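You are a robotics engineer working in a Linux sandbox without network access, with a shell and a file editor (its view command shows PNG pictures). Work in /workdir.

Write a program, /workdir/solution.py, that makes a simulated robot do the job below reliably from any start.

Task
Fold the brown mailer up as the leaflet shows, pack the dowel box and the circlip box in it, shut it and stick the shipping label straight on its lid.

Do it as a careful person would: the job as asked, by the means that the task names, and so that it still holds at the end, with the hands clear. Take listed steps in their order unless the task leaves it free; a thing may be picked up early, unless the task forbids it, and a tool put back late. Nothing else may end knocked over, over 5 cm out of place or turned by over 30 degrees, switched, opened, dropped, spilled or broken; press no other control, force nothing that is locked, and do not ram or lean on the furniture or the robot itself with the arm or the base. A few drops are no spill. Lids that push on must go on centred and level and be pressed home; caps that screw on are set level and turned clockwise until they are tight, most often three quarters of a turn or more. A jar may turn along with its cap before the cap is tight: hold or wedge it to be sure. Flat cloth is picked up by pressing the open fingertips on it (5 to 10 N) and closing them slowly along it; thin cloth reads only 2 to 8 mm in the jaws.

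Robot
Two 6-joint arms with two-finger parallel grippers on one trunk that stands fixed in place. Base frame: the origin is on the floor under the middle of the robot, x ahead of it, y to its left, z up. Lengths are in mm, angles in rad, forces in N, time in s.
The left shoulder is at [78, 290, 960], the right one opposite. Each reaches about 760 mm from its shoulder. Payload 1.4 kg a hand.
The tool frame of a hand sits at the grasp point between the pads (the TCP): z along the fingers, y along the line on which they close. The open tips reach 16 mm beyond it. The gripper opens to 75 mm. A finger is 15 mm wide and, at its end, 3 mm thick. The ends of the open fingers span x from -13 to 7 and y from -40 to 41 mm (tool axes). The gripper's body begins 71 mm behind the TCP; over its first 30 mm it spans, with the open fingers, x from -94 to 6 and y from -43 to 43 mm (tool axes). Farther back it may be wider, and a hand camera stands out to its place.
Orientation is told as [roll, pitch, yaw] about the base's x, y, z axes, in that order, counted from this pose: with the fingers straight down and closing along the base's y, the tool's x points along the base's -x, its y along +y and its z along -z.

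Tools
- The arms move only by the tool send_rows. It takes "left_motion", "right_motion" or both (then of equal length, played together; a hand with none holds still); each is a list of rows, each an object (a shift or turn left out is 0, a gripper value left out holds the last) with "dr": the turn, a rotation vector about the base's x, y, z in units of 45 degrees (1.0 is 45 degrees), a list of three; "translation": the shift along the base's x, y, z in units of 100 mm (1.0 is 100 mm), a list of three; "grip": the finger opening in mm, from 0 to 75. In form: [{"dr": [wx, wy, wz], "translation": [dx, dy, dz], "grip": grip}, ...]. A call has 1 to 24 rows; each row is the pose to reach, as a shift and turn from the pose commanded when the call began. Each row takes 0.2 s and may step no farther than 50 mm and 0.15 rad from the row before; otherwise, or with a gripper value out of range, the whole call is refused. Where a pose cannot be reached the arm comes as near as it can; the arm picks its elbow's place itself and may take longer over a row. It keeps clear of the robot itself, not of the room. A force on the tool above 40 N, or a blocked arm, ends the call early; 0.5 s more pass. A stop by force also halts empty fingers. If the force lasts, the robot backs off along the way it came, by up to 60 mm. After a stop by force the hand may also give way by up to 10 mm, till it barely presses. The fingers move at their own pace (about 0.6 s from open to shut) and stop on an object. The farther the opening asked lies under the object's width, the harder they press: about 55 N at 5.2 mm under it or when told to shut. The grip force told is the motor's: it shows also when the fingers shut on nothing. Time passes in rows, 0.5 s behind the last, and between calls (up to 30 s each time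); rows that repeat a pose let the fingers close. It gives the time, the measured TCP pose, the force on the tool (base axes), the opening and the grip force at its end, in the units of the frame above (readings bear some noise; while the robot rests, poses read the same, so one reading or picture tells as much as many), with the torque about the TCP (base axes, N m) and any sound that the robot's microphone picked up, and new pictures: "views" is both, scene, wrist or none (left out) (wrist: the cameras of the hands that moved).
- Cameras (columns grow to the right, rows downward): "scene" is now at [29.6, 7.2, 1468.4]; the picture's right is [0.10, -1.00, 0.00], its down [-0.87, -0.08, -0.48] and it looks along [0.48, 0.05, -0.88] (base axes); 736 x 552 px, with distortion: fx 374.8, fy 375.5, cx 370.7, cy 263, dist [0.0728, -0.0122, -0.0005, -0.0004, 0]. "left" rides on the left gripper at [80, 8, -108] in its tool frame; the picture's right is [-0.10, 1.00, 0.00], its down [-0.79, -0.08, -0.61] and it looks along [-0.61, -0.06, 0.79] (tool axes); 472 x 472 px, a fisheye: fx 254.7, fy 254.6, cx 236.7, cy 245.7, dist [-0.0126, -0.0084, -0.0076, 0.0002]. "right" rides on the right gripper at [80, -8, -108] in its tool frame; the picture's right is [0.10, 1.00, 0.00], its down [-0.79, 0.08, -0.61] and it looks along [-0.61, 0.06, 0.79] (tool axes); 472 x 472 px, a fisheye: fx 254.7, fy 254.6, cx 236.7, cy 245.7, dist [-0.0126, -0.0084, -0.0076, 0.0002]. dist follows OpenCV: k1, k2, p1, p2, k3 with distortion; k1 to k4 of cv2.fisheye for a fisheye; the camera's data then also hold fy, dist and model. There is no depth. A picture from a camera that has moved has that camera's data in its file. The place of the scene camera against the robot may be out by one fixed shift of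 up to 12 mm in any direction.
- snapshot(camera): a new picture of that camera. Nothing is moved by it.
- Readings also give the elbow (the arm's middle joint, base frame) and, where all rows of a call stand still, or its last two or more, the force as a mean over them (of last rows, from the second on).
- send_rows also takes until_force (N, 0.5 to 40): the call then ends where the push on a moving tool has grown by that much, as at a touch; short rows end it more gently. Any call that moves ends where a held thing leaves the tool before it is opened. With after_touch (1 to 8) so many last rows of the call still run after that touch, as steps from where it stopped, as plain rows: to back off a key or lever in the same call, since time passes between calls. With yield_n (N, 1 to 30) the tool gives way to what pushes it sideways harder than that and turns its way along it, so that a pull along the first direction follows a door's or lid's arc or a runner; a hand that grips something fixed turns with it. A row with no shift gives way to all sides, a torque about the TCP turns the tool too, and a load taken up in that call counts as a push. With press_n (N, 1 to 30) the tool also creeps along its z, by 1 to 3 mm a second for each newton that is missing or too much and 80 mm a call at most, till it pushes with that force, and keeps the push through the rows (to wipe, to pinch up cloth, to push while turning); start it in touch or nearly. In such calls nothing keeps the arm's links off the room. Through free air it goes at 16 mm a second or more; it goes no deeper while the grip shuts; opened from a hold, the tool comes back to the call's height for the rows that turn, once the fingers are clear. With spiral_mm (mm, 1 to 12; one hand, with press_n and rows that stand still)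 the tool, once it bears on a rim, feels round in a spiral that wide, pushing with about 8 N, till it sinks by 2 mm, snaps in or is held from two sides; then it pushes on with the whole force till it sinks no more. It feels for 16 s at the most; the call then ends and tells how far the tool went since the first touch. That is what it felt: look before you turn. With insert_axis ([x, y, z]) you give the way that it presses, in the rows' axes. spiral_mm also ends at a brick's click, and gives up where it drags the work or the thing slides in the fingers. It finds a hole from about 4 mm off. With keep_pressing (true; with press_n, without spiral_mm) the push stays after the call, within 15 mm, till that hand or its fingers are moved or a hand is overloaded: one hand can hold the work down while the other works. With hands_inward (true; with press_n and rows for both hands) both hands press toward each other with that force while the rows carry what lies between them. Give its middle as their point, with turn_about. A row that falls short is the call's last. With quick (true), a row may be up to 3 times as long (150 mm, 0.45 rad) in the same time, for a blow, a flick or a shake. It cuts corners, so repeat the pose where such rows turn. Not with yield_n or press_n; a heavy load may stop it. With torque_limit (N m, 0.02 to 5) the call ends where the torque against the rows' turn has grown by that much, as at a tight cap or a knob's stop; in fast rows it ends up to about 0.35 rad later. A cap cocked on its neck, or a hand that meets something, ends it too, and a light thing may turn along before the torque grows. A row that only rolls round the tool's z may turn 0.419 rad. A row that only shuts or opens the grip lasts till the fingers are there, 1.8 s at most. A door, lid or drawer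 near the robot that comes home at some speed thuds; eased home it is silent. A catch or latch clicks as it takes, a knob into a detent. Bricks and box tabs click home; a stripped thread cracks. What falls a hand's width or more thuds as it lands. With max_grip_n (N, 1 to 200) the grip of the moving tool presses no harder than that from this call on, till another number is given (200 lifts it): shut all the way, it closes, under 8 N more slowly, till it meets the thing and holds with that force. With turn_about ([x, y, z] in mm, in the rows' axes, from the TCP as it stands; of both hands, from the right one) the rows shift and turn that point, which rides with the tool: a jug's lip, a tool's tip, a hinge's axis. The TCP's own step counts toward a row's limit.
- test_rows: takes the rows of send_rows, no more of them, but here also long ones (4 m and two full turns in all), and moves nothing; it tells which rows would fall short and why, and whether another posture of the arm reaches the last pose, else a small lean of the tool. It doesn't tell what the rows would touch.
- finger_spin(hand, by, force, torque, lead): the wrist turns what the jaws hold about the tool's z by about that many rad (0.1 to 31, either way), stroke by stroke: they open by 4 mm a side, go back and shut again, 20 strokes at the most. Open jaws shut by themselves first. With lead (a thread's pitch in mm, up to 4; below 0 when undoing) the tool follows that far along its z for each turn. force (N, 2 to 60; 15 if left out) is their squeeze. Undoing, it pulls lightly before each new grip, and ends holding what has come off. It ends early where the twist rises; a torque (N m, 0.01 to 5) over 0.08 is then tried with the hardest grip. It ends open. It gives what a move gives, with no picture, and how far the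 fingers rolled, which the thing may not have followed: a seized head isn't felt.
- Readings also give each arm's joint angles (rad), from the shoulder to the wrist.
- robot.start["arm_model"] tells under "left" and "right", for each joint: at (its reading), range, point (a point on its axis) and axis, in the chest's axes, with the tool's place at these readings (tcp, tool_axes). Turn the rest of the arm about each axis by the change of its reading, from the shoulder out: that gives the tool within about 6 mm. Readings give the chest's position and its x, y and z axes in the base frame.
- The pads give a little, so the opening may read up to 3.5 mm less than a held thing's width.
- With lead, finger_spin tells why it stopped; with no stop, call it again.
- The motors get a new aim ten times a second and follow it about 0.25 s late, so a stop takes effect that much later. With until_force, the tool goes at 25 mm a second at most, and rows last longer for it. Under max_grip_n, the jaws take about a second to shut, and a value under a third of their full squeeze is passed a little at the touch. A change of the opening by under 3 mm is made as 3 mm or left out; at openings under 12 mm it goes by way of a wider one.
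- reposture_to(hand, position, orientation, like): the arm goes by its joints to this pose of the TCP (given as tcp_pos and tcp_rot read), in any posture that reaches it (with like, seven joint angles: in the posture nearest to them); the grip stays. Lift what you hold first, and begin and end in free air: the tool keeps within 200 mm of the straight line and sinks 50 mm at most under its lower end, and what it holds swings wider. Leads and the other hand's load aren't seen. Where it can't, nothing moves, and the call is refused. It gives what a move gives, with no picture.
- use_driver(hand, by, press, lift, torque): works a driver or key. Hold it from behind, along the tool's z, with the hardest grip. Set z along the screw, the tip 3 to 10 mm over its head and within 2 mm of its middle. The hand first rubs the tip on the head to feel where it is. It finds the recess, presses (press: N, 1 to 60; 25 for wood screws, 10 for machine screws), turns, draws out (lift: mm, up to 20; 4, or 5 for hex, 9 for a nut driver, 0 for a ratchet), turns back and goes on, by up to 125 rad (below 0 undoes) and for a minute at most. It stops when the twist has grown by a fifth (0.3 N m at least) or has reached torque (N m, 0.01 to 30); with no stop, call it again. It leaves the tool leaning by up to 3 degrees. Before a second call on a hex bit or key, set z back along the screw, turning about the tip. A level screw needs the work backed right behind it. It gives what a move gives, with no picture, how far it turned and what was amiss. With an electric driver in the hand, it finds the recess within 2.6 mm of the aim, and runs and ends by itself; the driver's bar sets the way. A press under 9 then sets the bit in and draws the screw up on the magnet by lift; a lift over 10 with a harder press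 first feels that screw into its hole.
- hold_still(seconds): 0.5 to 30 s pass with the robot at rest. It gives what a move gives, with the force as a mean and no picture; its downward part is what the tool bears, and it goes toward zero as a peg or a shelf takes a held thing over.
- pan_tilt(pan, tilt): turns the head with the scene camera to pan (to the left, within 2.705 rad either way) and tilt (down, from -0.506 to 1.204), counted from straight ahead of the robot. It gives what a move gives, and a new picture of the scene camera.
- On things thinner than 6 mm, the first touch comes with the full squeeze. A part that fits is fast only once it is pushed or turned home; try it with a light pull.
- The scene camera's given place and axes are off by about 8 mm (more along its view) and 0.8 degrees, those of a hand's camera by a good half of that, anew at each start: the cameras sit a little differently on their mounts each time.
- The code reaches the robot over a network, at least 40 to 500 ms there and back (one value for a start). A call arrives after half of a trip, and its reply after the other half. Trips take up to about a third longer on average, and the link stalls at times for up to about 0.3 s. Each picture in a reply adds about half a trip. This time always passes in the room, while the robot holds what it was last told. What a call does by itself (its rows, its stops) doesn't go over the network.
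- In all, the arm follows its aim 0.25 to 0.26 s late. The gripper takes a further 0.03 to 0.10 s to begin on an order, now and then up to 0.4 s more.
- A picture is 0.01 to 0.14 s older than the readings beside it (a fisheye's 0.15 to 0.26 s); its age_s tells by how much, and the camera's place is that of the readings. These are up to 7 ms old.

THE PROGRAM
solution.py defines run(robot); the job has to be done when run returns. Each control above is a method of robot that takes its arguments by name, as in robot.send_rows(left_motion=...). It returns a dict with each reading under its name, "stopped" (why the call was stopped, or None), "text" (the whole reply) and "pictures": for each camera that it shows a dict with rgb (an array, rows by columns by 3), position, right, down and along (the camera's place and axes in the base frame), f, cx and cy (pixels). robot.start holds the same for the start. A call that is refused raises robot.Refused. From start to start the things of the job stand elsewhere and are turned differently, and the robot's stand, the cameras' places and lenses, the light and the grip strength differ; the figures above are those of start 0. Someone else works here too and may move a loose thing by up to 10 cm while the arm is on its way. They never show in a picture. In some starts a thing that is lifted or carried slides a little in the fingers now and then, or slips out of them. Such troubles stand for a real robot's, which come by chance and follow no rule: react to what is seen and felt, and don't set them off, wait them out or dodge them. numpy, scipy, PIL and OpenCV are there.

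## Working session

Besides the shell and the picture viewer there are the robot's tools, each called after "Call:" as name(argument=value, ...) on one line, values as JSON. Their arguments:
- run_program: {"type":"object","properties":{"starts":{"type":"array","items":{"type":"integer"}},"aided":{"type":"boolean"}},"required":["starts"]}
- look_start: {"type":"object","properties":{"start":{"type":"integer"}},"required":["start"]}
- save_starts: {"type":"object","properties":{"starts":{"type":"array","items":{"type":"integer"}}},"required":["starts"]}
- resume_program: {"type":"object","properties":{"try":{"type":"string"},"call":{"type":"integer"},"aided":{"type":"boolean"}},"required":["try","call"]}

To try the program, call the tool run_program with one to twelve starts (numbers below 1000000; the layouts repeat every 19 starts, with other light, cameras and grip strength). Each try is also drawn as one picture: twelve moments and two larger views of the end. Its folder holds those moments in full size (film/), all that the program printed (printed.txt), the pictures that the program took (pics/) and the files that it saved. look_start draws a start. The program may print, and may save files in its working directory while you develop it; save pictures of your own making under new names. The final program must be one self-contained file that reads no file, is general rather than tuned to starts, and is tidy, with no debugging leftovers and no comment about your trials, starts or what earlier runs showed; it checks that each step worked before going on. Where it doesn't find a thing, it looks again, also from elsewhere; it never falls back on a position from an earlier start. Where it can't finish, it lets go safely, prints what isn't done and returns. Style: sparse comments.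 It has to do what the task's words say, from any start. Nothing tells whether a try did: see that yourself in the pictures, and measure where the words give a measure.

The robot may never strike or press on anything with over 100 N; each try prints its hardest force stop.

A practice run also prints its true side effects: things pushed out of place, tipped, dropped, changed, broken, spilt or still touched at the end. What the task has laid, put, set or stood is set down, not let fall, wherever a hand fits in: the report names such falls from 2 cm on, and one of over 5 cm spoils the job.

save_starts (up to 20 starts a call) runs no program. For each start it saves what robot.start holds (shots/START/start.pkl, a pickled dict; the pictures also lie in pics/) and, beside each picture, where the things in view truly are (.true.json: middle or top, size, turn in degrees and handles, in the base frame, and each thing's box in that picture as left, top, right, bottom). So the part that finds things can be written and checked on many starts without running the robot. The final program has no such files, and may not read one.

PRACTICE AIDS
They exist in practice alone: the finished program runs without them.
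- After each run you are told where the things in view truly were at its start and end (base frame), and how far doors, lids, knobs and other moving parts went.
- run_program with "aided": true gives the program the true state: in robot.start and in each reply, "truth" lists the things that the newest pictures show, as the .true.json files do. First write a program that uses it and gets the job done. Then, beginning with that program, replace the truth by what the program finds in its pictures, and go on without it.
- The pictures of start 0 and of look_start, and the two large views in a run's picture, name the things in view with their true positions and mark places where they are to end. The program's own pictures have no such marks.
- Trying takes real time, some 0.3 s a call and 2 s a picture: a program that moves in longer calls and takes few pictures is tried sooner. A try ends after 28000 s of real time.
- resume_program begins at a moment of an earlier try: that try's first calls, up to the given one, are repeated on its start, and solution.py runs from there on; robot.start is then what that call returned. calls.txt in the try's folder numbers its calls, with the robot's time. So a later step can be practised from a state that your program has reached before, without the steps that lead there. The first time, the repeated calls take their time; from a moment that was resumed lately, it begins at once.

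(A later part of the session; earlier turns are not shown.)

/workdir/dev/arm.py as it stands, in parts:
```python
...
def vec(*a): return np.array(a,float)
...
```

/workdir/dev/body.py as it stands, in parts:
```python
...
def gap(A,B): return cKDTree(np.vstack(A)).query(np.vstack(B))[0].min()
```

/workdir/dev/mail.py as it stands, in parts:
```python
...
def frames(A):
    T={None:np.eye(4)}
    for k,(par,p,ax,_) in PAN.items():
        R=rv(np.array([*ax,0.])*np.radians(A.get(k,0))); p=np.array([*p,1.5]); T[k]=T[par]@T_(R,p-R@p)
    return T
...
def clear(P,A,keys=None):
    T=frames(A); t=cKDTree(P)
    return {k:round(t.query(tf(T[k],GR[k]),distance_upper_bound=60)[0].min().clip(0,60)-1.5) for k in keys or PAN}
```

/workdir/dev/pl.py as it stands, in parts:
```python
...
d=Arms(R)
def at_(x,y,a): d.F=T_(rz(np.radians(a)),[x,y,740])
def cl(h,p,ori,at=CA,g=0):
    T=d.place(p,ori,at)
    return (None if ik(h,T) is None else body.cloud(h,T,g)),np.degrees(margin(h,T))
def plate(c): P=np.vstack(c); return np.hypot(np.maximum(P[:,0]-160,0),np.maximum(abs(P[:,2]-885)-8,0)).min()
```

```bash
cd /workdir/dev; cat arm.py; cat steps.py
```

```text
from kin import *
import pickle,glob,os,re
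np.set_printoptions(precision=1,suppress=True,linewidth=220)
KP=np.array([80,80,80,12,10,10.])
TIP=np.array([0,0,16.]); CA=np.array([7,0,16.])
OTHER={'left':'right','right':'left'}
def vec(*a): return np.array(a,float)
def sind(a): return np.sin(np.radians(a))
def cosd(a): return np.cos(np.radians(a))
class Arms:
    def __init__(s,robot):
        s.robot=robot; s.r=robot.start; s.cmd={h:readT(s.r,h) for h in SIDE}; s.log=[]; s.n=0; s.A={}; s.H={}
        s.cal=pickle.load(open('/workdir/dev/cal0.pkl','rb')); s.F=np.eye(4)
        if s.r['time_s']>0: s.restore()
    def key(s,r): return np.r_[r['left_joint angles'],r['right_joint angles'],r['time_s']*.002]
    def restore(s):
        best=(9,)
        for f in sorted(glob.glob('/workdir/runs/*/cmd.pkl'))[::-1][:40]:
            for k,c,n,F,*H in pickle.load(open(f,'rb')):
                e=abs(k-s.key(s.r)).max()
                if e<best[0]-1e-4: best=(e,c,n,F,f,H)
        e,s.cmd,s.n,s.F,f,H=best; s.H=dict(H[0]) if H else {}; print('restored',e,s.n,f)
    def note(s,r):
        s.n+=1; s.r={**s.r,**r}; s.r['pictures']=r.get('pictures',{})
        s.log.append(dict(r=s.r,cmd=dict(s.cmd),n=s.n,F=s.F,H=dict(s.H)))
        for t in r.get('truth',[]):
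            if 'now' in t: s.A[''.join(w[0] for w in t['name'].split()[2:]) if t['name'].count(' ')>2 else 'lid']=t['now']
        odd=[l for l in r['text'].split('\n') if not l.startswith(('time_s','left_','right_','chest','head','stops so far','left joints','right joints'))]
        if odd and odd!=[''] and 'tcp' in r['text']: print(s.n,'!!',' | '.join(odd)[:260])
    def save(s):
        pickle.dump([(s.key(l['r']),l['cmd'],l['n'],l['F'],l['H']) for l in s.log],open('cmd.pkl','wb'))
        pickle.dump([l for l in s.log if l['r']['pictures']],open('log.pkl','wb'))
    def snap(s,c): s.note(s.robot.snapshot(camera=c)); return s.r['pictures'][c]
    def true(s,h,q):
        c=s.cal[h]; return T_(None,c['base'])@fk(h,q+c['off']+FLEX*grav(h,q))
    def now(s,h): return s.true(h,joints(s.r,h))
    def aim(s,h,T,F=None,at=TIP):
        c=s.cal[h]; q=ik(h,T_(None,-c['base'])@T)
        assert q is not None,('unreach',h,T[:3,3])
        dq=-c['off']-FLEX*grav(h,q)
        if F is not None:
            J=jac(h,q); e=J.T@np.r_[F,np.cross(T[:3,:3]@at,F)]/1000/KP; x=J@e
            k=max(1,abs(e).max()/.225)
            if k>1.08: print('clamp',h,round(k,2))
            dq=dq+e/k
        q=q+dq
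        if min((q-LO).min(),(HI-q).min())<0 or q[2]<.4: print('LIMIT',h,T[:3,3].round(),np.degrees(q).round())
        if F is not None and type(s.robot).__name__=='Fake': return s.aim(h,T)
        return fk(h,q)
    def place(s,p,ori,at=TIP): return s.F@T_(rz(np.pi/2))@pose(rz(-np.pi/2)@np.array(p,float),*ori)@T_(None,-np.array(at,float))
    def W(s,h,p,ori,at=TIP,F=None):
        return s.aim(h,s.place(p,ori,at),None if F is None else s.F[:3,:3]@np.array(F,float),np.array(at,float))
    def go(s,views='none',grip=None,step=40,hold=0,turn=.14,**k):
        paths={h:k.pop(h) for h in SIDE if h in k}
        paths={h:(v if isinstance(v,list) else [v]) for h,v in paths.items()}
        prev=dict(s.cmd); seq={h:[] for h in paths}; gs=[]
        M=len(next(iter(paths.values()))); grips=grip if isinstance(grip,list) else [grip]*M; g0=None
        for i in range(M):
            n=1
            for h in paths:
                A,B=prev[h],paths[h][i]
                n=max(n,int(np.ceil(max(np.linalg.norm(B[:3,3]-A[:3,3])/(step[i] if isinstance(step,list) else step),np.linalg.norm(logR(B[:3,:3]@A[:3,:3].T))/turn))))
            for h in paths:
                A,B=prev[h],paths[h][i]; w=logR(B[:3,:3]@A[:3,:3].T)
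                seq[h]+=[T_(rv(w*j/n)@A[:3,:3],A[:3,3]+(B[:3,3]-A[:3,3])*j/n) for j in range(1,n+1)]; prev[h]=B
            g=grips[i]; gs+=[g if g is None or g0 is None else g0+(g-g0)*j/n for j in range(1,n+1)]; g0=g
        for h in seq: seq[h]+=[seq[h][-1]]*hold
        gs+=[gs[-1]]*hold
        for a in range(0,len(gs),24):
            arg={}
            for h in seq:
                C=s.cmd[h]
                arg[h+'_motion']=[dict(translation=((T[:3,3]-C[:3,3])/100).tolist(),dr=(logR(T[:3,:3]@C[:3,:3].T)/(np.pi/4)).tolist(),**({} if g is None else {'grip':float(g)})) for T,g in zip(seq[h][a:a+24],gs[a:a+24])]
                s.cmd[h]=seq[h][a:a+24][-1]
            r=s.robot.send_rows(views=views if a+24>=len(gs) else 'none',**arg,**k)
            for h in seq:
                if 'now the measured' in r['text'] or h+' hand out of reach' in r['text']: s.cmd[h]=readT(r,h)
            s.note(r)
            if r['stopped']: break
        return s.r
    def route(s,h,T,z=900):
        A=s.cmd[h]; up=lambda X:T_(X[:3,:3],[X[0,3],X[1,3],max(X[2,3],z)])
        qa,qb=ik(h,up(A)),ik(h,up(T))
        mid=[up(fk(h,qa+(qb-qa)*t)) for t in np.linspace(0,1,max(2,int(abs(qb-qa).max()/.13)+2))]
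        return mid+[T]
    def travel(s,h,T,z=900,**k): return s.go(**{h:s.route(h,T,z)},**k)
    def truth(s,cam='scene'):
        if cam: s.snap(cam)
        for t in s.r['truth']:
            if t['name']=='brown mailer':
                s.F=T_(rz(np.radians(t['yaw'])),[*t['centre'][:2],740])
                if s.log: s.log[-1]['F']=s.F
        return s.F
    def rep(s,tag,h=None,at=TIP):
        o=f'{s.n} {tag}'
        if h: o+=f" p{tf(inv(s.F)@s.now(h),at)} f{s.F[:3,:3].T@s.r[h+'_force']} g{s.r[h+'_finger_gap']}"
        for t in s.r.get('truth',[]):
            if t['name']=='brown mailer': o+=f" M{t['centre'][0]:.0f},{t['centre'][1]:.0f},{t['centre'][2]:.0f},{t['yaw']:.0f},{t['tilt']}"
        print(o,' '.join(f'{k}={v:.0f}' for k,v in s.A.items() if abs(v)>1.5))
from arm import *
import time
def drag(d,G,pts,f=6,gain=1.45):
    F0=d.F; c=np.mean([pts[h] for h in pts],0)
    a=logR(G[:3,:3]@F0[:3,:3].T)[2]*gain; p0=tf(F0,c); p1=p0+(tf(G,c)-p0)*gain; n=int(abs(a)/.1)+1
    at=lambda h,t:p0+(p1-p0)*t+rz(a*t)@(tf(F0,pts[h])-p0)
    P=lambda h,t,z,F=None:d.aim(h,pose(at(h,t)+[0,0,z],-50*SIDE[h],-20)@T_(None,-CA),F,CA)
    u=lambda h,t:(lambda v:v/(np.linalg.norm(v)+1e-9))(at(h,t+.01)-at(h,t))
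    d.go(**{h:[P(h,0,40),P(h,0,10)] for h in pts},grip=0)
    d.go(**{h:[P(h,0,-2),P(h,0,0,vec(0,0,-f))]+[P(h,t,0,u(h,t)*f*.5+[0,0,-f]) for t in np.linspace(0,1,n+1)]+[P(h,1,0,vec(0,0,-1)),P(h,1,25)] for h in pts},step=[5,8]+[14]*(n+3)); d.rep('dragged')
    if type(d.robot).__name__=='Fake': d.robot.tr[0].update(centre=G[:3,3],yaw=np.degrees(np.arctan2(G[1,0],G[0,0])))
    d.truth(None)
def press(d,h,p,ori,f,at=CA):
    p=np.array(p,float)
    d.go(**{h:[d.W(h,p-[0,0,2],ori,at),d.W(h,p,ori,at,[0,0,-f*.55])]},step=[5,12],hold=1)
    J=jac(h,joints(d.r,h))[2]/1000
    if type(d.robot).__name__!='Fake': p=p+[0,0,(d.r[h+'_force'][2]-f*.55)*(J*J/KP).sum()*1000]
    d.H[h]=(p,ori,at,f); d.go(**{h:held(d,h)},step=15,hold=1); d.rep(f'hold {p[2]:.1f}',h,at)
def held(d,h,F=(0,0,0)):
    p,ori,at,f=d.H[h]; return d.W(h,p,ori,at,vec(*F)-[0,0,f])
def hold(d,h,p,ori,f=20,g=0,z=830):
    d.go(**{h:d.route(h,d.W(h,vec(*p)+[0,0,12],ori,CA),z)},grip=g); press(d,h,p,ori,f)
def release(d,h,up=30):
    p,ori,at,f=d.H.pop(h); d.go(**{h:[d.W(h,p,ori,at),d.W(h,p+[0,0,up],ori,at)]},step=20)
def wrap(body):
    def run(robot):
        d=Arms(robot); t=time.time()
        try: body(d)
        finally: d.save(); print('real',round(time.time()-t))
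    return run
def hook(d,h,E,U,N,yaw,s,a0,g=30,f=7,dn=8,p0=16,p1=-18,z=830):
    """E(a) edge point, U(a) outward, N(a) fold direction. Returns at, ori."""
    B=vec(-13,-g/2*s,13); ori=(yaw+7*s,p0,12*s); e=E(0); out=U(0)
    d.go(**{h:d.route(h,d.W(h,e+out*7+[0,0,12],ori,B),z)},grip=g)
    d.go(**{h:[d.W(h,e+out*7-[0,0,1],ori,B),d.W(h,e+out*7,ori,B,[0,0,-dn*.85])]},step=[5,7])
    F0=-out*f; P=[(e,F0*.5+[0,0,-dn]),(e,F0+[0,0,-dn]),(e,F0+[0,0,-dn*.85]),(e,F0+[0,0,-dn*.4])]+[(E(a0*t),-U(a0*t)*f+N(a0*t)*t) for t in(.1,.35,.65,1)]
    d.go(**{h:[d.W(h,p,ori,B,F) for p,F in P]},step=20); d.rep('pick',h,B)
    p,F=P[-1]; O=[(yaw+7*s-5*s*t,p0+(p1-p0)*t,(12+4*t)*s) for t in(.2,.4,.6,.8,1)]+[(yaw-4*s,p1,16*s),(yaw-9*s,p1,16*s)]
    d.go(**{h:[d.W(h,p,o,B,F) for o in O]},step=20); d.rep('walk',h,B)
    return vec(7,-g/2*s,7),O[-1]
NF=lambda a:vec(0,sind(a),cosd(a)); UF=lambda a:vec(0,-cosd(a),sind(a))
NB=lambda a:vec(0,-sind(a),cosd(a)); UB=lambda a:vec(0,cosd(a),sind(a))
def pad(g,s=1): return vec(7,-g/2*s,16)
def tilt_floor(d):
    h='left'; X=-52; E=lambda a,r=168.5:vec(X,54,0)+UF(a)*r; g=30
    if 'right' not in d.H: hold(d,'right',(15,92,3),(88,-33,18),18)
    at,ori=hook(d,h,E,UF,NF,-90,1,6.5)
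    for aa in((10,14,18,22,28,36),(44,52,60,70,80,92)):
        d.go(left=[d.W(h,E(a)-[0,0,np.clip((a-30)*.3,0,13)],(-99+9*t,-18-14*t,16-12*t),at,-UF(a)*np.interp(a,(10,25,50,80),(6,4,3,0))+NF(a)*2) for a in aa for t in [np.clip((a-28)/42,0,1)]],step=20,hold=1); d.rep('up',h,at)
        if d.A.get('bw',9)<5: return 1
    p=E(92)-[0,0,22]; ori=(-90,-32,0)
    d.go(left=[d.W(h,p,ori,pad(g)) for g in(30,15,3)],grip=[30,15,0],hold=3); d.rep('grip',h,CA)
def lower_floor(d):
    h='left'; X=-52; ori=(-90,-32,0)
    release(d,'right',25); d.go(right=[d.W('right',(170,110,130),(80,-25,0),CA),d.W('right',(270,20,150),(70,-20,0),CA)])
    G=lambda a:vec(X,54,1.5)+UF(a)*108+[0,0,41]
    for aa in((80,70,60,50),(40,30,20,10,3,0)):
        d.go(left=[d.W(h,G(a),ori,CA,[0,0,-np.interp(a,(0,30,70,90),(3,3,5,2))]) for a in aa],step=12,hold=1); d.rep('down',h,CA)
def flat_front(d):
    h='left'; X=-52; d.truth(None); at=pad(30)
    hold(d,'right',(62,32,3),(85,-33,12),20,z=860)
    d.go(left=[d.W(h,vec(X,-55.5,44),(-90,-30,0),pad(g)) for g in(3,16,30)],grip=[3,16,30],hold=1)
    P=lambda a,r=42:vec(X,-54,1.5)+UF(a)*r-NF(a)*2; O=lambda a:(-90,-30,np.clip((a-90)*.5,0,15))
    d.go(left=[d.W(h,P(a),O(a),at,NF(a)*n) for a,n in((90,3),(105,4.5),(120,5.5),(135,6.5))],step=15,hold=1); d.rep('over',h,at)
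    d.go(left=[d.W(h,P(a),O(a),at,F) for a,F in((145,(0,4.5,-9)),(152,(0,4.5,-15)))],step=8,hold=2); d.rep('over',h,at)
    d.note(d.robot.hold_still(seconds=6)); d.rep('dwell',h,at)
    d.go(left=[d.W(h,P(a),O(a),at,NF(a)*f) for a,f in((135,4),(115,2),(95,0))],step=25); d.rep('front')
    d.truth(None); p=vec(X,-57,42); o=(-90,-30,4)
    d.go(left=[d.W(h,p,o,pad(g)) for g in(30,15,3)],grip=[30,15,0],hold=3)
    d.H[h]=(p,o,CA,10); d.go(left=held(d,h),step=8); d.rep('L holds',h,CA)
    release(d,'right')
def flat_back(d):
    h='right'; d.truth(None); X=76; r=86
    def G(a,b): return vec(X,54,1.5)+UB(a)*61+UB(b)*r
    def O(b,p=-50):
        R=rx(np.radians(b-90))@rz(np.pi)@ry(np.radians(p)); y,p,r=np.degrees(Rot.from_matrix(rz(-np.pi/2)@R).as_euler('ZYX')); return y,p,r
    Z=vec(0,0,0); out=lambda b:vec(1,0,0)*sind(50)+UB(b)*cosd(50)
    d.go(right=[d.W(h,(150,20,90),(85,-33,0),CA),d.W(h,G(37,37)+out(42)*70+[25,0,0],O(42),Z),d.W(h,G(37,37),O(42),Z)],grip=[0,70,70],hold=1,views='wrist'); d.rep('at lid',h,Z)
    d.go(right=[d.W(h,G(42,42),O(42),Z)]*2,grip=[30,0],hold=4); d.rep('gripped',h,Z)
    for aa in(((55,55,-3,-1.5),(70,70,-3,-3),(85,85,-2.5,-5),(97,97,-1.5,-7)),((110,98,-3.5,-13),(125,96,-1,-16)),((138,94,1,-16),),((149,92,2,-20),)):
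        d.go(right=[d.W(h,G(a,b),O(b),Z,[0,y,z]) for a,b,y,z in aa],step=12,hold=1); d.rep(f'back {G(*aa[-1][:2])}',h,Z)
    d.note(d.robot.hold_still(seconds=6)); d.rep('dwell',h,Z)
    d.go(right=[d.W(h,G(a,b),O(b),Z,[0,0,-f]) for a,b,f in((140,90,10),(120,80,6),(100,68,3),(88,60,2))],step=12,hold=1); d.rep('returned',h,Z)
    d.go(right=[d.W(h,G(88,60),O(60),Z)]*2+[d.W(h,G(88,60)+out(60)*70+[25,0,0],O(60),Z)],grip=[20,60,60],step=25,views='scene'); d.rep('free')
```

```bash
cd /workdir/dev; cat mail.py; cat geo.py; cat kin.py; cat body.py; cat pl.py; cat dry.py
```

```text
from kin import *
from scipy.spatial import cKDTree
def sym(h): return h+[(-x,y) for x,y in h[::-1] if x]
PAN={'floor':(None,(0,0),(1,0),[(88,-54),(88,54),(-88,54),(-88,-54)]),
 'fw':('floor',(0,-54),(-1,0),sym([(0,-104.5),(7,-107.5),(10,-114.5),(85,-114.5),(85,-54)])),
 'bw':('floor',(0,54),(1,0),sym([(85,54),(85,115)])),
 'lid':('bw',(0,115),(1,0),sym([(78,115),(78,219.5)])),
 'tf':('lid',(0,219.5),(1,0),sym([(74,219.5),(74,255),(68.5,267.5),(56,273)]))}
EAR=[(85,57.5),(131,57.5),(135,61.5),(135,98),(110,112.5),(85,113.5)]
for c,s in(('r',1),('l',-1)):
    m=lambda P,t=1:[(x*s,y*t) for x,y in P]; ax=(0,-s)
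    PAN[c+'ow']=('floor',(88*s,0),ax,m([(88,-55.5),(149.5,-55.5),(149.5,55.5),(88,55.5)]))
    PAN[c+'wt']=(c+'ow',(149.5*s,0),ax,m([(149.5,-51),(156,-51),(156,51),(149.5,51)]))
    PAN[c+'iw']=(c+'wt',(156*s,0),ax,m([(156,-51),(215.5,-48.5),(215.5,-38),(218.5,-37),(218.5,-20),(215.5,-19),(215.5,19),(218.5,20),(218.5,37),(215.5,38),(215.5,48.5),(156,51)]))
    PAN[c+'fe']=('fw',(85*s,0),ax,m(EAR,-1)); PAN[c+'be']=('bw',(85*s,0),ax,m(EAR))
    PAN[c+'lw']=('lid',(78*s,0),ax,m([(78,117.5),(90,120.5),(100,127),(115,143),(129.5,163),(129.5,195),(78,214)]))
def frames(A):
    T={None:np.eye(4)}
    for k,(par,p,ax,_) in PAN.items():
        R=rv(np.array([*ax,0.])*np.radians(A.get(k,0))); p=np.array([*p,1.5]); T[k]=T[par]@T_(R,p-R@p)
    return T
def grid(P,step=3):
    P=np.array(P,np.float32); lo,hi=P.min(0),P.max(0)
    G=[(x,y) for x in np.arange(lo[0],hi[0],step) for y in np.arange(lo[1],hi[1],step) if cv2.pointPolygonTest(P,(float(x),float(y)),False)>0]
    for a,b in zip(P,np.roll(P,-1,0)): G+=[a+(b-a)*t for t in np.linspace(0,1,int(np.linalg.norm(b-a)/2)+2)]
    return np.c_[np.array(G),np.full(len(G),1.5)]
GR={k:grid(v[3]) for k,v in PAN.items()}
def clear(P,A,keys=None):
    T=frames(A); t=cKDTree(P)
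    return {k:round(t.query(tf(T[k],GR[k]),distance_upper_bound=60)[0].min().clip(0,60)-1.5) for k in keys or PAN}
import numpy as np, cv2, json
from scipy.spatial.transform import Rotation as Rot
def loadpic(path):
    d=json.load(open(path[:-4]+'.json'))
    d={k:(np.array(v,float) if isinstance(v,list) else v) for k,v in d.items()}
    d['rgb']=cv2.imread(path)[:,:,::-1].copy()
    return d
def T_(R=None,p=None):
    T=np.eye(4)
    if R is not None: T[:3,:3]=R
    if p is not None: T[:3,3]=p
    return T
def ortho(R):
    u,_,v=np.linalg.svd(R); return u@v
def camT(pic): return T_(ortho(np.array([pic['right'],pic['down'],pic['along']],float).T),pic['position'])
def inv(T): return T_(T[:3,:3].T,-T[:3,:3].T@T[:3,3])
def tf(T,P): return np.asarray(P,float)@T[:3,:3].T+T[:3,3]
def rv(w): return Rot.from_rotvec(w).as_matrix()
def rz(a): return rv([0,0,a])
def projc(pic,Q):
    k=pic['dist']; x,y,z=Q[...,0],Q[...,1],Q[...,2]
    if pic['model']=='fisheye':
        r=np.hypot(x,y)+1e-9; t=np.arctan2(r,z); t2=t*t
        s=t*(1+t2*(k[0]+t2*(k[1]+t2*(k[2]+t2*k[3]))))/r
        s=np.where(t>1.35,1e3/r,s)
        a,b=x*s,y*s
    else:
        z=np.maximum(z,1e-3); a,b=x/z,y/z; r2=np.minimum(a*a+b*b,2.5)
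        s=1+r2*(k[0]+r2*(k[1]+r2*k[4]))
        a,b=a*s+2*k[2]*a*b+k[3]*(r2+2*a*a), b*s+k[2]*(r2+2*b*b)+2*k[3]*a*b
    return np.stack([pic['f']*a+pic['cx'],pic['fy']*b+pic['cy']],-1)
def proj(pic,P,T=None):
    return projc(pic,tf(inv(camT(pic) if T is None else T),P))
def rect(pic,F,xr,yr,s,T=None):
    xs=np.arange(xr[0],xr[1],1/s); ys=np.arange(yr[1],yr[0],-1/s)
    X,Y=np.meshgrid(xs,ys); P=np.stack([X,Y,0*X],-1)
    uv=proj(pic,tf(F,P),T).astype(np.float32)
    return cv2.remap(pic['rgb'],uv[...,0],uv[...,1],cv2.INTER_CUBIC)
from geo import *
R0=np.diag([-1.,1,-1])
SIDE={'left':1,'right':-1}
LO=np.array([-2.5,-1.535,0.035,-1.535,-1.535,-2.059]); HI=np.array([2.5,2.059,3.054,1.535,1.535,2.059])
def rx(a): c,s=np.cos(a),np.sin(a); return np.array([[1,0,0],[0,c,-s],[0,s,c]])
def ry(a): c,s=np.cos(a),np.sin(a); return np.array([[c,0,s],[0,1,0],[-s,0,c]])
def rz(a): c,s=np.cos(a),np.sin(a); return np.array([[c,-s,0],[s,c,0],[0,0,1]])
def logR(R): return Rot.from_matrix(R).as_rotvec()
def joints(r,h):
    a=r[h+'_joint angles']; s=SIDE[h]
    return np.array([-s*a[0],a[1],a[3],a[4],s*(a[5]-np.pi/2),s*a[6]])
def chain(h,q):
    Y=rz(q[0]); b=np.array([60,300.*SIDE[h],960]); sh=b+Y[:,0]*20
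    el=sh+Y@ry(q[1])@[0,0,264]
    wp=el+Y@ry(q[1]+q[2]-np.pi/2)@[245,0,60]
    A=Y@ry(q[1]+q[2]+q[3]-np.pi); w=wp-74*A[:,2]
    B=A@rx(q[4]); R=B@rz(q[5])@R0
    return np.array([b,sh,el,wp,w,w]),np.array([[0,0,1],Y[:,1],Y[:,1],Y[:,1],A[:,0],B[:,2]]),T_(R,w+R@[44,0,166.3])
def fk(h,q): return chain(h,q)[2]
def jac(h,q):
    p,a,T=chain(h,q); return np.vstack([np.cross(a,T[:3,3]-p).T,a.T])
def ik(h,T):
    R=T[:3,:3]; w=T[:3,3]-R@[44,0,166.3]-[60,300.*SIDE[h],960]
    q0=np.arctan2(w[1],w[0]); M=rz(-q0)@R@R0
    q4=np.arcsin(np.clip(-M[1,2],-1,1)); pit=np.arctan2(M[0,2],M[2,2]); q5=np.arctan2(M[1,0],M[1,1])
    x=np.hypot(w[0],w[1])-20+74*np.sin(pit); z=w[2]+74*np.cos(pit)
    L=np.hypot(245,60); d=np.hypot(x,z); c=(d*d-264**2-L*L)/(2*264*L)
    if abs(c)>1: return None
    e=np.arccos(c); q1=np.arctan2(x,z)-np.arctan2(L*np.sin(e),264+L*c); q2=e+np.arctan2(60,245)
    return np.array([q0,q1,q2,pit+np.pi-q1-q2,q4,q5])
def margin(h,T):
    q=ik(h,T)
    if q is None: return -1.
    return min((q-LO).min(),(HI-q).min(),q[2]-0.35)
def readT(r,h): return T_(Rot.from_euler('xyz',r[h+'_tcp_rot']).as_matrix()@R0,r[h+'_tcp_pos'])
def pose(p,yaw=0,pitch=0,roll=0): return T_(rz(np.radians(yaw))@ry(np.radians(pitch))@rx(np.radians(roll))@R0,p)
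def grav(h,q):
    p,a,T=chain(h,q)
    c=np.array([(p[1]+p[2])/2,(p[2]+p[3])/2,(p[3]+p[4])/2,p[4],tf(T,[-40,0,-100])]); m=np.array([1.2,.85,.4,.35,.55])
    return np.array([0]+[np.cross(((c[j-1:]-p[j])*m[j-1:,None]).sum(0),[0,0,-9.81e-3])@a[j] for j in range(1,6)])
FLEX=np.array([1.5,1.5,1.5,12,12,12])*1e-3
from kin import *
from scipy.spatial import ConvexHull, cKDTree
def hullpts(V,step=6):
    V=np.array(V,float); out=[]
    for a,b,c in V[ConvexHull(V).simplices]:
        n=int(max(np.linalg.norm(a-b),np.linalg.norm(a-c),np.linalg.norm(b-c))/step)+1
        out+=[a+(b-a)*i/n+(c-a)*j/n for i in range(n+1) for j in range(n+1-i)]
    return np.unique(np.round(np.array(out)/2)*2,axis=0)
def boxp(x,y,z): return hullpts([(a,b,c) for a in x for b in y for c in z])
FING=np.vstack([hullpts([(7,0,16),(-13,0,13),(7,3,16),(-13,3,13),(7,0,-9),(6,9,-9),(-33,0,-9),(-33,5,-9)],3),hullpts([(7,0,-9),(6,9,-9),(-33,0,-9),(-33,5,-9),(6,0,-52),(6,28,-52),(-94,0,-50),(-94,12,-50),(-40,28,-52)],4),boxp((6,-94),(0,33),(-52,-71))])
def cyl(a,b,r,step=8):
    a,b=np.array(a,float),np.array(b,float); d=b-a; u=np.cross(d,[.3,.5,.8]); u/=np.linalg.norm(u); v=np.cross(d,u); v/=np.linalg.norm(v)
    th=np.arange(0,6.28,step/r); ring=np.outer(np.cos(th),u)*r+np.outer(np.sin(th),v)*r
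    return np.vstack([ring+a+d*t for t in np.linspace(0,1,int(np.linalg.norm(d)/step)+2)]+[ring*k+e for k in(.1,.5) for e in(a,b)])
BODY=np.vstack([boxp((6,-94),(-43,43),(-71,-85)),cyl((-44,0,-80),(-44,0,-195),30),cyl((-14,0,-120),(80,0,-120),6),boxp((70,102),(-20,20),(-100,-136))])
def handpts(g): return np.vstack([FING+[0,g/2,0],FING*[1,-1,1]-[0,g/2,0],BODY])
def cloud(h,T,g):
    q=ik(h,T); p,a,_=chain(h,q); x=a[4]
    return tf(T,handpts(g)),np.vstack([cyl(p[4]+x*30,p[4]+x*100,33),cyl(p[4]+x*60,p[3]+x*60,30),cyl(p[3]-a[3]*38,p[3]+a[3]*38,36),cyl(p[3],p[2]+(p[3]-p[2])*.1,36)])
def gap(A,B): return cKDTree(np.vstack(A)).query(np.vstack(B))[0].min()
from arm import *
import body,itertools
class R: start=pickle.load(open('/workdir/shots/0/start.pkl','rb'))
d=Arms(R)
def at_(x,y,a): d.F=T_(rz(np.radians(a)),[x,y,740])
def cl(h,p,ori,at=CA,g=0):
    T=d.place(p,ori,at)
    return (None if ik(h,T) is None else body.cloud(h,T,g)),np.degrees(margin(h,T))
def plate(c): P=np.vstack(c); return np.hypot(np.maximum(P[:,0]-160,0),np.maximum(abs(P[:,2]-885)-8,0)).min()
# usage: dry.py [try call]  - kinematic dry run of solution.py
import sys,os,runpy; sys.path.insert(0,'/workdir/dev')
from arm import *
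import body
class Refused(Exception): pass
class Fake:
    Refused=Refused
    def __init__(s):
        s.start=pickle.load(open('/workdir/shots/0/start.pkl','rb')); s.t=0; s.n=0
        s.tr=[dict(name='brown mailer',centre=[323,43,741],yaw=-91,tilt=0)]
        s.cmd={h:readT(s.start,h) for h in SIDE}; s.g={h:75 for h in SIDE}
        if len(sys.argv)>2:
            f=glob.glob(f'/workdir/runs/{sys.argv[1]}*/cmd.pkl')[0]
            k,s.cmd,s.n,F,*_=[x for x in pickle.load(open(f,'rb')) if x[2]==int(sys.argv[2])][0]
            s.tr[0].update(centre=[*F[:2,3],741],yaw=np.degrees(np.arctan2(F[1,0],F[0,0])))
            s.cmd=dict(s.cmd); s.start={**s.reply(),'left_joint angles':k[:7],'right_joint angles':k[7:14],'time_s':k[14]/.002}
        if os.environ.get('M'): x,y,a=map(float,os.environ['M'].split(',')); s.tr[0].update(centre=[x,y,741],yaw=a)
        s.start['truth']=s.tr
    def reply(s):
        r=dict(stopped=None,text='',time_s=s.t,pictures={c:None for c in('scene','left','right')},truth=s.tr)
        for h,e in SIDE.items():
            T=s.cmd[h]; q=ik(h,T)
            if q is None: q=np.zeros(6)
            r.update({h+'_tcp_pos':T[:3,3],h+'_tcp_rot':Rot.from_matrix(T[:3,:3]@R0).as_euler('xyz'),h+'_force':np.zeros(3),h+'_moment':np.zeros(3),h+'_finger_gap':s.g[h],h+'_grip_force':0,h+'_joint angles':[-e*q[0],q[1],0,q[2],q[3],e*q[4]+np.pi/2,e*q[5]]})
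        return r
    def snapshot(s,camera): s.n+=1; return s.reply()
    def hold_still(s,seconds): s.n+=1; return s.reply()
    def send_rows(s,left_motion=None,right_motion=None,**k):
        s.n+=1; C=dict(s.cmd); rows={h:m for h,m in(('left',left_motion),('right',right_motion)) if m}; N=len(next(iter(rows.values()))); s.t+=.2*N+.5; worst=99; low=999; plate=99
        for i in range(N):
            for h,m in rows.items():
                T=T_(rv(np.array(m[i]['dr'])*np.pi/4)@C[h][:3,:3],C[h][:3,3]+np.array(m[i]['translation'])*100); P=s.cmd[h]
                assert np.linalg.norm(T[:3,3]-P[:3,3])<=50 and np.linalg.norm(logR(T[:3,:3]@P[:3,:3].T))<=.15
                s.cmd[h]=T; s.g[h]=m[i].get('grip',s.g[h])
                if margin(h,T)<0: print('DRY limit',s.n,i,h,None if ik(h,T) is None else np.degrees(ik(h,T)).round())
            if i%2==0 or i==N-1:
              try:
                cl={h:body.cloud(h,Arms.true(s,h,ik(h,s.cmd[h])),s.g[h]) for h in SIDE}; worst=min(worst,body.gap(cl['left'],cl['right']))
                for h in rows:
                    P=np.vstack(cl[h]); low=min(low,P[len(body.FING)*2:,2].min()-740)
                    plate=min(plate,np.hypot(np.maximum(P[:,0]-160,0),np.maximum(abs(P[:,2]-885)-8,0)).min())
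              except TypeError: pass
        if worst<20 or low<15 or plate<25: print(f'DRY call {s.n}: hands gap {worst:.0f} body height {low:.0f} plate {plate:.0f}')
        return s.reply()
Fake.cal=pickle.load(open('/workdir/dev/cal0.pkl','rb'))
os.chdir('/tmp'); f=Fake()
if not os.environ.get('V'): Arms.rep=lambda *a,**k:None
runpy.run_path('/workdir/solution.py')['run'](f); print('dry ok',f.n,'calls',round(f.t),'s')
```

```bash
cd /workdir; ls runs | tail -5; ls runs/046_start0 runs/046_start0/film runs/046_start0/pics | head -60; cat runs/046_start0/printed.txt; cat show.py mont.py; python3 - <<'E'
import pickle
s=pickle.load(open('/workdir/shots/0/start.pkl','rb'))
print(s.keys())
E
```

```text
042_start0
043_start0
044_start0
045_start0
046_start0
runs/046_start0:
calls.txt
cmd.pkl
film
film.png
log.pkl
pics
printed.txt
solution.py

runs/046_start0/film:
00_0s.png
01_16s.png
02_22s.png
03_33s.png
04_40s.png
05_51s.png
06_57s.png
07_72s.png
08_78s.png
09_89s.png
10_96s.png
11_104s.png

runs/046_start0/pics:
041_right.json
041_right.png
053_scene.json
053_scene.png
restored 0.0 24 /workdir/runs/044_start0/cmd.pkl
25 front M363,61,741,-117,0 fw=87 lfe=-13 bw=35 rfe=-13
27 L holds p[-51.9 -57.1  41.6] f[ 1.3 -0.8 10.5] g2.4 M363,61,741,-116,0 fw=87 lfe=-13 bw=35 rfe=-13
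29 at lid p[ 74.5 170.   90.5] f[ 1.1 -2.   1.3] g70.1 M363,61,742,-116,0 fw=87 lfe=-13 bw=35 rfe=-13
30 gripped p[ 75.  162.8  96.4] f[-0.   0.8 -0.2] g2.2 M363,61,742,-116,0 fw=87 lfe=-13 bw=40 rfe=-13
31 back [ 76.   36.1 147.4] p[ 77.6  36.7 146.1] f[2.3 1.2 7. ] g2.2 M364,61,741,-116,0 fw=86 lfe=-13 bw=94 rfe=-13 lid=4
32 back [ 76.  10. 137.] p[ 79.5   6.5 131.6] f[ 0.9 -1.4 13.5] g2.4 M364,61,741,-116,0 fw=86 lfe=-13 bw=128 rfe=-13 lid=-32
33 back [ 76.    2.7 128.1] p[ 80.    2.1 124.7] f[ 1.8 -2.1 16.4] g2.2 M364,61,741,-116,0 rbe=-3 fw=86 lfe=-13 bw=138 rfe=-13 lid=-44 lbe=-3
34 back [ 76.   -1.3 118.9] p[ 82.3   2.1 116.2] f[ 4.  -2.5 20.9] g2.2 M364,61,741,-116,0 rbe=-10 fw=86 lfe=-13 bw=142 rfe=-13 lid=-48 lbe=-10
35 dwell p[ 80.8   0.3 114.9] f[ 4.  -2.2 17. ] g2.2 M364,61,741,-116,0 rbe=-30 fw=86 lfe=-13 bw=149 rfe=-13 lid=-56 lbe=-30
36 returned p[ 75.9  95.8 135.7] f[-0.8 -0.6  1.1] g2.2 M364,61,741,-116,0 rbe=-13 fw=86 lfe=-13 bw=92 rfe=-13 lid=-31 lbe=-13
37 free M364,61,742,-116,0 rbe=-13 fw=86 lfe=-13 bw=82 rfe=-13 lid=-31 lbe=-13
real 55
# show.py run cols scale [spec...]  spec = n or n+cam letter (s/l/r) [:x0,y0,x1,y1]; no spec = all
import sys,glob,pickle,cv2,numpy as np,os
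if os.path.exists('v/a.png'): os.remove('v/a.png')
log=pickle.load(open(glob.glob(f'runs/{sys.argv[1]}*/log.pkl')[0],'rb')); cols,sc=int(sys.argv[2]),float(sys.argv[3])
P={f"{l['n']}{c[0]}":p['rgb'] for l in log for c,p in l['r']['pictures'].items()}; print(list(P))
ims=[]
for sp in sys.argv[4:] or P:
    k,*c=sp.split(':')
    for kk in ([k] if k in P else [x for x in P if x[:-1]==k or x[-1]==k]):
        im=P[kk][:,:,::-1]
        if c: a=list(map(int,c[0].split(','))); im=im[a[1]:a[3],a[0]:a[2]]
        elif kk[-1]=='s': im=im[30:400,130:602]
        else: im=im[:370]
        im=cv2.resize(im,None,fx=sc,fy=sc,interpolation=cv2.INTER_CUBIC if sc>1 else cv2.INTER_AREA); cv2.putText(im,kk,(4,16),0,.6,(0,255,255),2); ims.append(im)
H=max(i.shape[0] for i in ims);W=max(i.shape[1] for i in ims); M=np.zeros(((len(ims)+cols-1)//cols*H,cols*W,3),np.uint8)
for k,i in enumerate(ims): M[k//cols*H:k//cols*H+i.shape[0],k%cols*W:k%cols*W+i.shape[1]]=i
cv2.imwrite('v/a.png',M)
import cv2,numpy as np,sys
# usage: mont.py out cols scale files...
out,cols,sc=sys.argv[1],int(sys.argv[2]),float(sys.argv[3])
import os
if os.path.exists(out): os.remove(out)
ims=[]
for f in sys.argv[4:]:
    crop=None
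    if ':' in f: f,c=f.split(':'); crop=list(map(int,c.split(',')))
    im=cv2.imread(f)
    if crop: im=im[crop[1]:crop[3],crop[0]:crop[2]]
    im=cv2.resize(im,None,fx=sc,fy=sc,interpolation=cv2.INTER_CUBIC if sc>1 else cv2.INTER_AREA)
    cv2.putText(im,f.split('/')[-1][:-4],(4,14),0,0.5,(0,255,255),1)
    ims.append(im)
H=max(i.shape[0] for i in ims);W=max(i.shape[1] for i in ims)
rows=(len(ims)+cols-1)//cols
M=np.zeros((rows*H,cols*W,3),np.uint8)
for k,i in enumerate(ims): M[k//cols*H:k//cols*H+i.shape[0],k%cols*W:k%cols*W+i.shape[1]]=i
cv2.imwrite(out,M)
dict_keys(['stopped', 'text', 'time_s', 'left_tcp_pos', 'left_tcp_rot', 'left_force', 'left_moment', 'left_finger_gap', 'left_grip_force', 'left_joint angles', 'left_elbow', 'right_tcp_pos', 'right_tcp_rot', 'right_force', 'right_moment', 'right_finger_gap', 'right_grip_force', 'right_joint angles', 'right_elbow', 'chest position', 'chest axes', 'head pan, tilt', 'pictures', 'arm_model'])
```

View /workdir/start0/pics/000_scene.png

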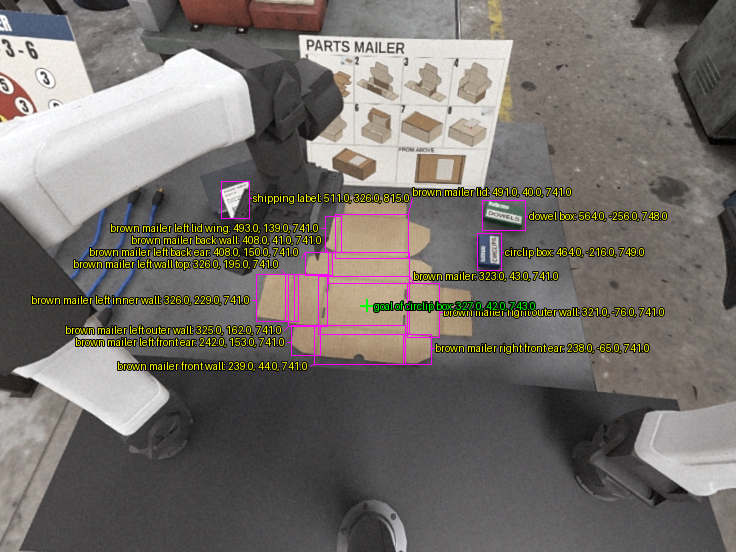

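```bash
cd /workdir; python3 mont.py v/a.png 2 1.0 runs/046_start0/film/11_104s.png runs/046_start0/pics/053_scene.png; python3 -c "
import cv2; print(cv2.imread('/workdir/runs/046_start0/film.png').shape, cv2.imread('/workdir/runs/046_start0/film/11_104s.png').shape)"
```

```text
(1000, 1280, 3) (400, 640, 3)
```

View /workdir/v/a.png

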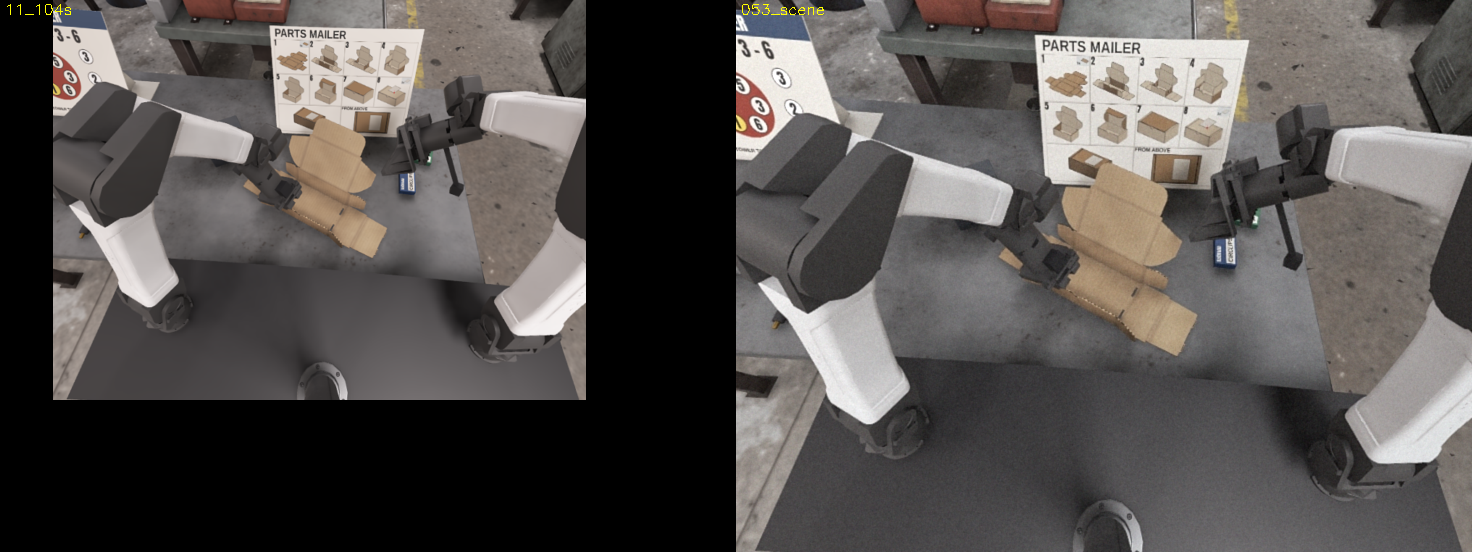

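```bash
cd /workdir/dev; cat > eard.py <<'E'
from pl import *
import mail
TC=vec(-3,0,15)
def eo(s,t,u,v,z,dl,p,lean): return vec(s*u,-t*v,z),(s*(90-t*dl),p,-s*t*lean)
def implied(P,s,t,A):
    T=mail.frames(A); k='fw' if t<0 else 'bw'
    Q=tf(inv(T[k]),P); u=Q[:,0]*s-85; hgt=Q[:,1]*t-54; v=Q[:,2]-1.5; r=np.hypot(u,v)
    m=(r<50)&(r>3)&(hgt<np.minimum(59,59-(r-25)*.58))&(hgt>3)
    if not m.any(): return None
    a=np.degrees(np.arctan2(v,u)+np.arcsin(1.5/np.maximum(r,2))); a=np.where(a<-90,a+360,a); i=np.argmax(np.where(m,a,-999))
    return np.array([a[i],r[i],hgt[i]]).round()
def test(s,t,W,A,other=None):
    h='right' if s>0 else 'left'; e=('r' if s>0 else 'l')+('fe' if t<0 else 'be')
    for w in W:
        p,o=eo(s,t,*w); c,m=cl(h,p,o,TC)
        if c is None: print(w,'unreach'); continue
        P=tf(inv(d.F),np.vstack(c)); im=implied(P,s,t,A)
        cc=mail.clear(P,A,[k for k in mail.PAN if k!=e]); cc={k:v for k,v in cc.items() if v<9 and k not in('floor','row','low')}
        print(w,im,'m%.0f'%m,'pl%.0f'%plate(c),'low%.0f'%(P[len(body.FING)*2:,2].min()),'gap%.0f'%body.gap(c,other) if other else '',cc)
if __name__=='__main__':
    at_(364,61,-116); A=dict(fw=86,bw=82,lid=-31,rfe=-13,lfe=-13,rbe=-13,lbe=-13)
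    L=cl('left',(-52,-57,42),(-90,-30,4))[0]
    test(1,-1,[(122,-82,14,15,-30,-22),(122,-55,14,15,-30,-22),(120,-35,14,10,-30,-20),(112,-20,14,-10,-30,0),(95,-15,14,-30,-30,15),(75,-16,14,-35,-25,25),(58,-26,14,-35,-25,25),(50,-37,14,-35,-25,28)],A,L)
    A['rfe']=85
    test(1,1,[(150,-82,14,0,-40,0),(128,-80,14,0,-40,0),(128,-80,25,0,-40,0),(128,-78,30,0,-40,10),(125,-55,25,0,-40,0),(120,-35,14,0,-40,0),(112,-20,14,-10,-35,0),(95,-15,14,-30,-30,15),(75,-16,14,-35,-25,25),(58,-26,14,-35,-25,25),(50,-37,14,-35,-25,28)],A,L)
E
python3 eard.py
```

```text
(122, -82, 14, 15, -30, -22) [-24.  50.  12.] m30 pl0 low47 gap82 {}
(122, -55, 14, 15, -30, -22) [ 9. 46.  7.] m29 pl6 low47 gap82 {}
(120, -35, 14, 10, -30, -20) [44. 23. 58.] m31 pl25 low49 gap81 {}
(112, -20, 14, -10, -30, 0) [77. 42. 48.] m39 pl48 low61 gap68 {}
(95, -15, 14, -30, -30, 15) [93. 50. 39.] m41 pl49 low53 gap60 {}
(75, -16, 14, -35, -25, 25) [115.  44.  16.] m49 pl55 low56 gap54 {}
(58, -26, 14, -35, -25, 25) [141.  36.  10.] m52 pl54 low56 gap35 {}
(50, -37, 14, -35, -25, 28) [167.  30.   8.] m53 pl54 low53 gap28 {'fw': 5}
(150, -82, 14, 0, -40, 0) None m36 pl118 low35 gap149 {'rlw': -1}
(128, -80, 14, 0, -40, 0) [-15.  50.  41.] m40 pl123 low35 gap131 {'rlw': -1}
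(128, -80, 25, 0, -40, 0) [-15.  49.  45.] m40 pl129 low46 gap129 {'rlw': -1}
(128, -78, 30, 0, -40, 10) [-9. 49. 44.] m34 pl101 low47 gap118 {'rlw': 1}
(125, -55, 25, 0, -40, 0) [21. 38. 50.] m37 pl111 low46 gap113 {'rlw': 8}
(120, -35, 14, 0, -40, 0) [51. 40. 46.] m34 pl91 low35 gap103 {}
(112, -20, 14, -10, -35, 0) [73. 45. 46.] m41 pl109 low48 gap88 {}
(95, -15, 14, -30, -30, 15) [92. 50. 31.] m42 pl92 low53 gap69 {'rfe': 3}
(75, -16, 14, -35, -25, 25) [115.  45.  13.] m42 pl74 low56 gap48 {'rfe': -1}
(58, -26, 14, -35, -25, 25) [140.  36.   9.] m47 pl85 low56 gap40 {'rfe': 3}
(50, -37, 14, -35, -25, 28) [166.  30.   8.] m48 pl83 low53 gap39 {'bw': 8, 'rfe': 8}
```

```bash
cd /workdir/dev; cat > /tmp/t.py <<'E'
import sys; sys.path.insert(0,'/workdir/dev')
from eard import *
at_(364,61,-116); A=dict(fw=86,bw=82,lid=-31,rfe=-13,lfe=-13,rbe=-13,lbe=-13)
L=cl('left',(-52,-57,42),(-90,-30,4))[0]
test(1,-1,[(150,-90,70,0,-30,0),(124,-82,16,0,-30,0),(124,-55,14,0,-30,0),(122,-35,14,0,-30,0),(112,-22,14,-10,-30,0),(92,-20,14,-20,-30,10),(70,-22,14,-25,-28,20),(60,-26,14,-25,-28,22)],A,L)
A['rfe']=70
for pit in(-30,-38):
  test(1,1,[(155,-65,80,0,pit,25),(140,-78,55,0,pit,25),(128,-86,32,0,pit,25),(128,-70,32,0,pit,20),(126,-55,25,0,pit,5),(122,-38,14,0,pit,-10),(112,-22,14,-10,-30,0),(92,-20,14,-20,-30,10),(70,-22,14,-25,-28,20),(60,-26,14,-25,-28,22)],A,L)
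E
python3 /tmp/t.py
```

```text
(150, -90, 70, 0, -30, 0) None m31 pl0 low117 gap103 {}
(124, -82, 16, 0, -30, 0) [-16.  50.  44.] m33 pl27 low63 gap81 {}
(124, -55, 14, 0, -30, 0) [28. 30. 54.] m34 pl36 low61 gap82 {}
(122, -35, 14, 0, -30, 0) [55. 36. 51.] m36 pl49 low61 gap80 {}
(112, -22, 14, -10, -30, 0) [76. 40. 48.] m39 pl47 low61 gap68 {}
(92, -20, 14, -20, -30, 10) [102.  43.  45.] m44 pl53 low57 gap53 {}
(70, -22, 14, -25, -28, 20) [127.  40.  16.] m50 pl63 low54 gap37 {}
(60, -26, 14, -25, -28, 22) [140.  44.  17.] m53 pl67 low52 gap29 {}
(155, -65, 80, 0, -30, 25) None m33 pl53 low110 gap107 {}
(140, -78, 55, 0, -30, 25) None m36 pl75 low85 gap96 {}
(128, -86, 32, 0, -30, 25) [-15.  50.  43.] m38 pl95 low62 gap91 {'rlw': -1}
(128, -70, 32, 0, -30, 20) [ 7. 50. 44.] m38 pl88 low67 gap89 {'rlw': 8}
(126, -55, 25, 0, -30, 5) [27. 29. 52.] m43 pl102 low70 gap95 {}
(122, -38, 14, 0, -30, -10) [54. 32. 54.] m51 pl125 low57 gap97 {'rlw': -1}
(112, -22, 14, -10, -30, 0) [79. 38. 52.] m46 pl118 low61 gap82 {}
(92, -20, 14, -20, -30, 10) [101.  46.  42.] m45 pl105 low57 gap68 {}
(70, -22, 14, -25, -28, 20) [126.  41.  14.] m46 pl87 low54 gap49 {'rfe': 4}
(60, -26, 14, -25, -28, 22) [139.  44.  15.] m48 pl86 low52 gap43 {'rfe': 5}
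(155, -65, 80, 0, -38, 25) None m26 pl54 low91 gap120 {}
(140, -78, 55, 0, -38, 25) None m29 pl82 low66 gap109 {}
(128, -86, 32, 0, -38, 25) [-15.  48.  45.] m31 pl74 low43 gap102 {'rlw': 0}
(128, -70, 32, 0, -38, 20) [ 5. 43. 48.] m31 pl78 low47 gap102 {}
(126, -55, 25, 0, -38, 5) [24. 33. 54.] m35 pl103 low49 gap107 {}
(122, -38, 14, 0, -38, -10) [44. 37. 52.] m43 pl128 low36 gap109 {'rlw': 1}
(112, -22, 14, -10, -30, 0) [79. 38. 52.] m46 pl118 low61 gap82 {}
(92, -20, 14, -20, -30, 10) [101.  46.  42.] m45 pl105 low57 gap68 {}
(70, -22, 14, -25, -28, 20) [126.  41.  14.] m46 pl87 low54 gap49 {'rfe': 4}
(60, -26, 14, -25, -28, 22) [139.  44.  15.] m48 pl86 low52 gap43 {'rfe': 5}
```

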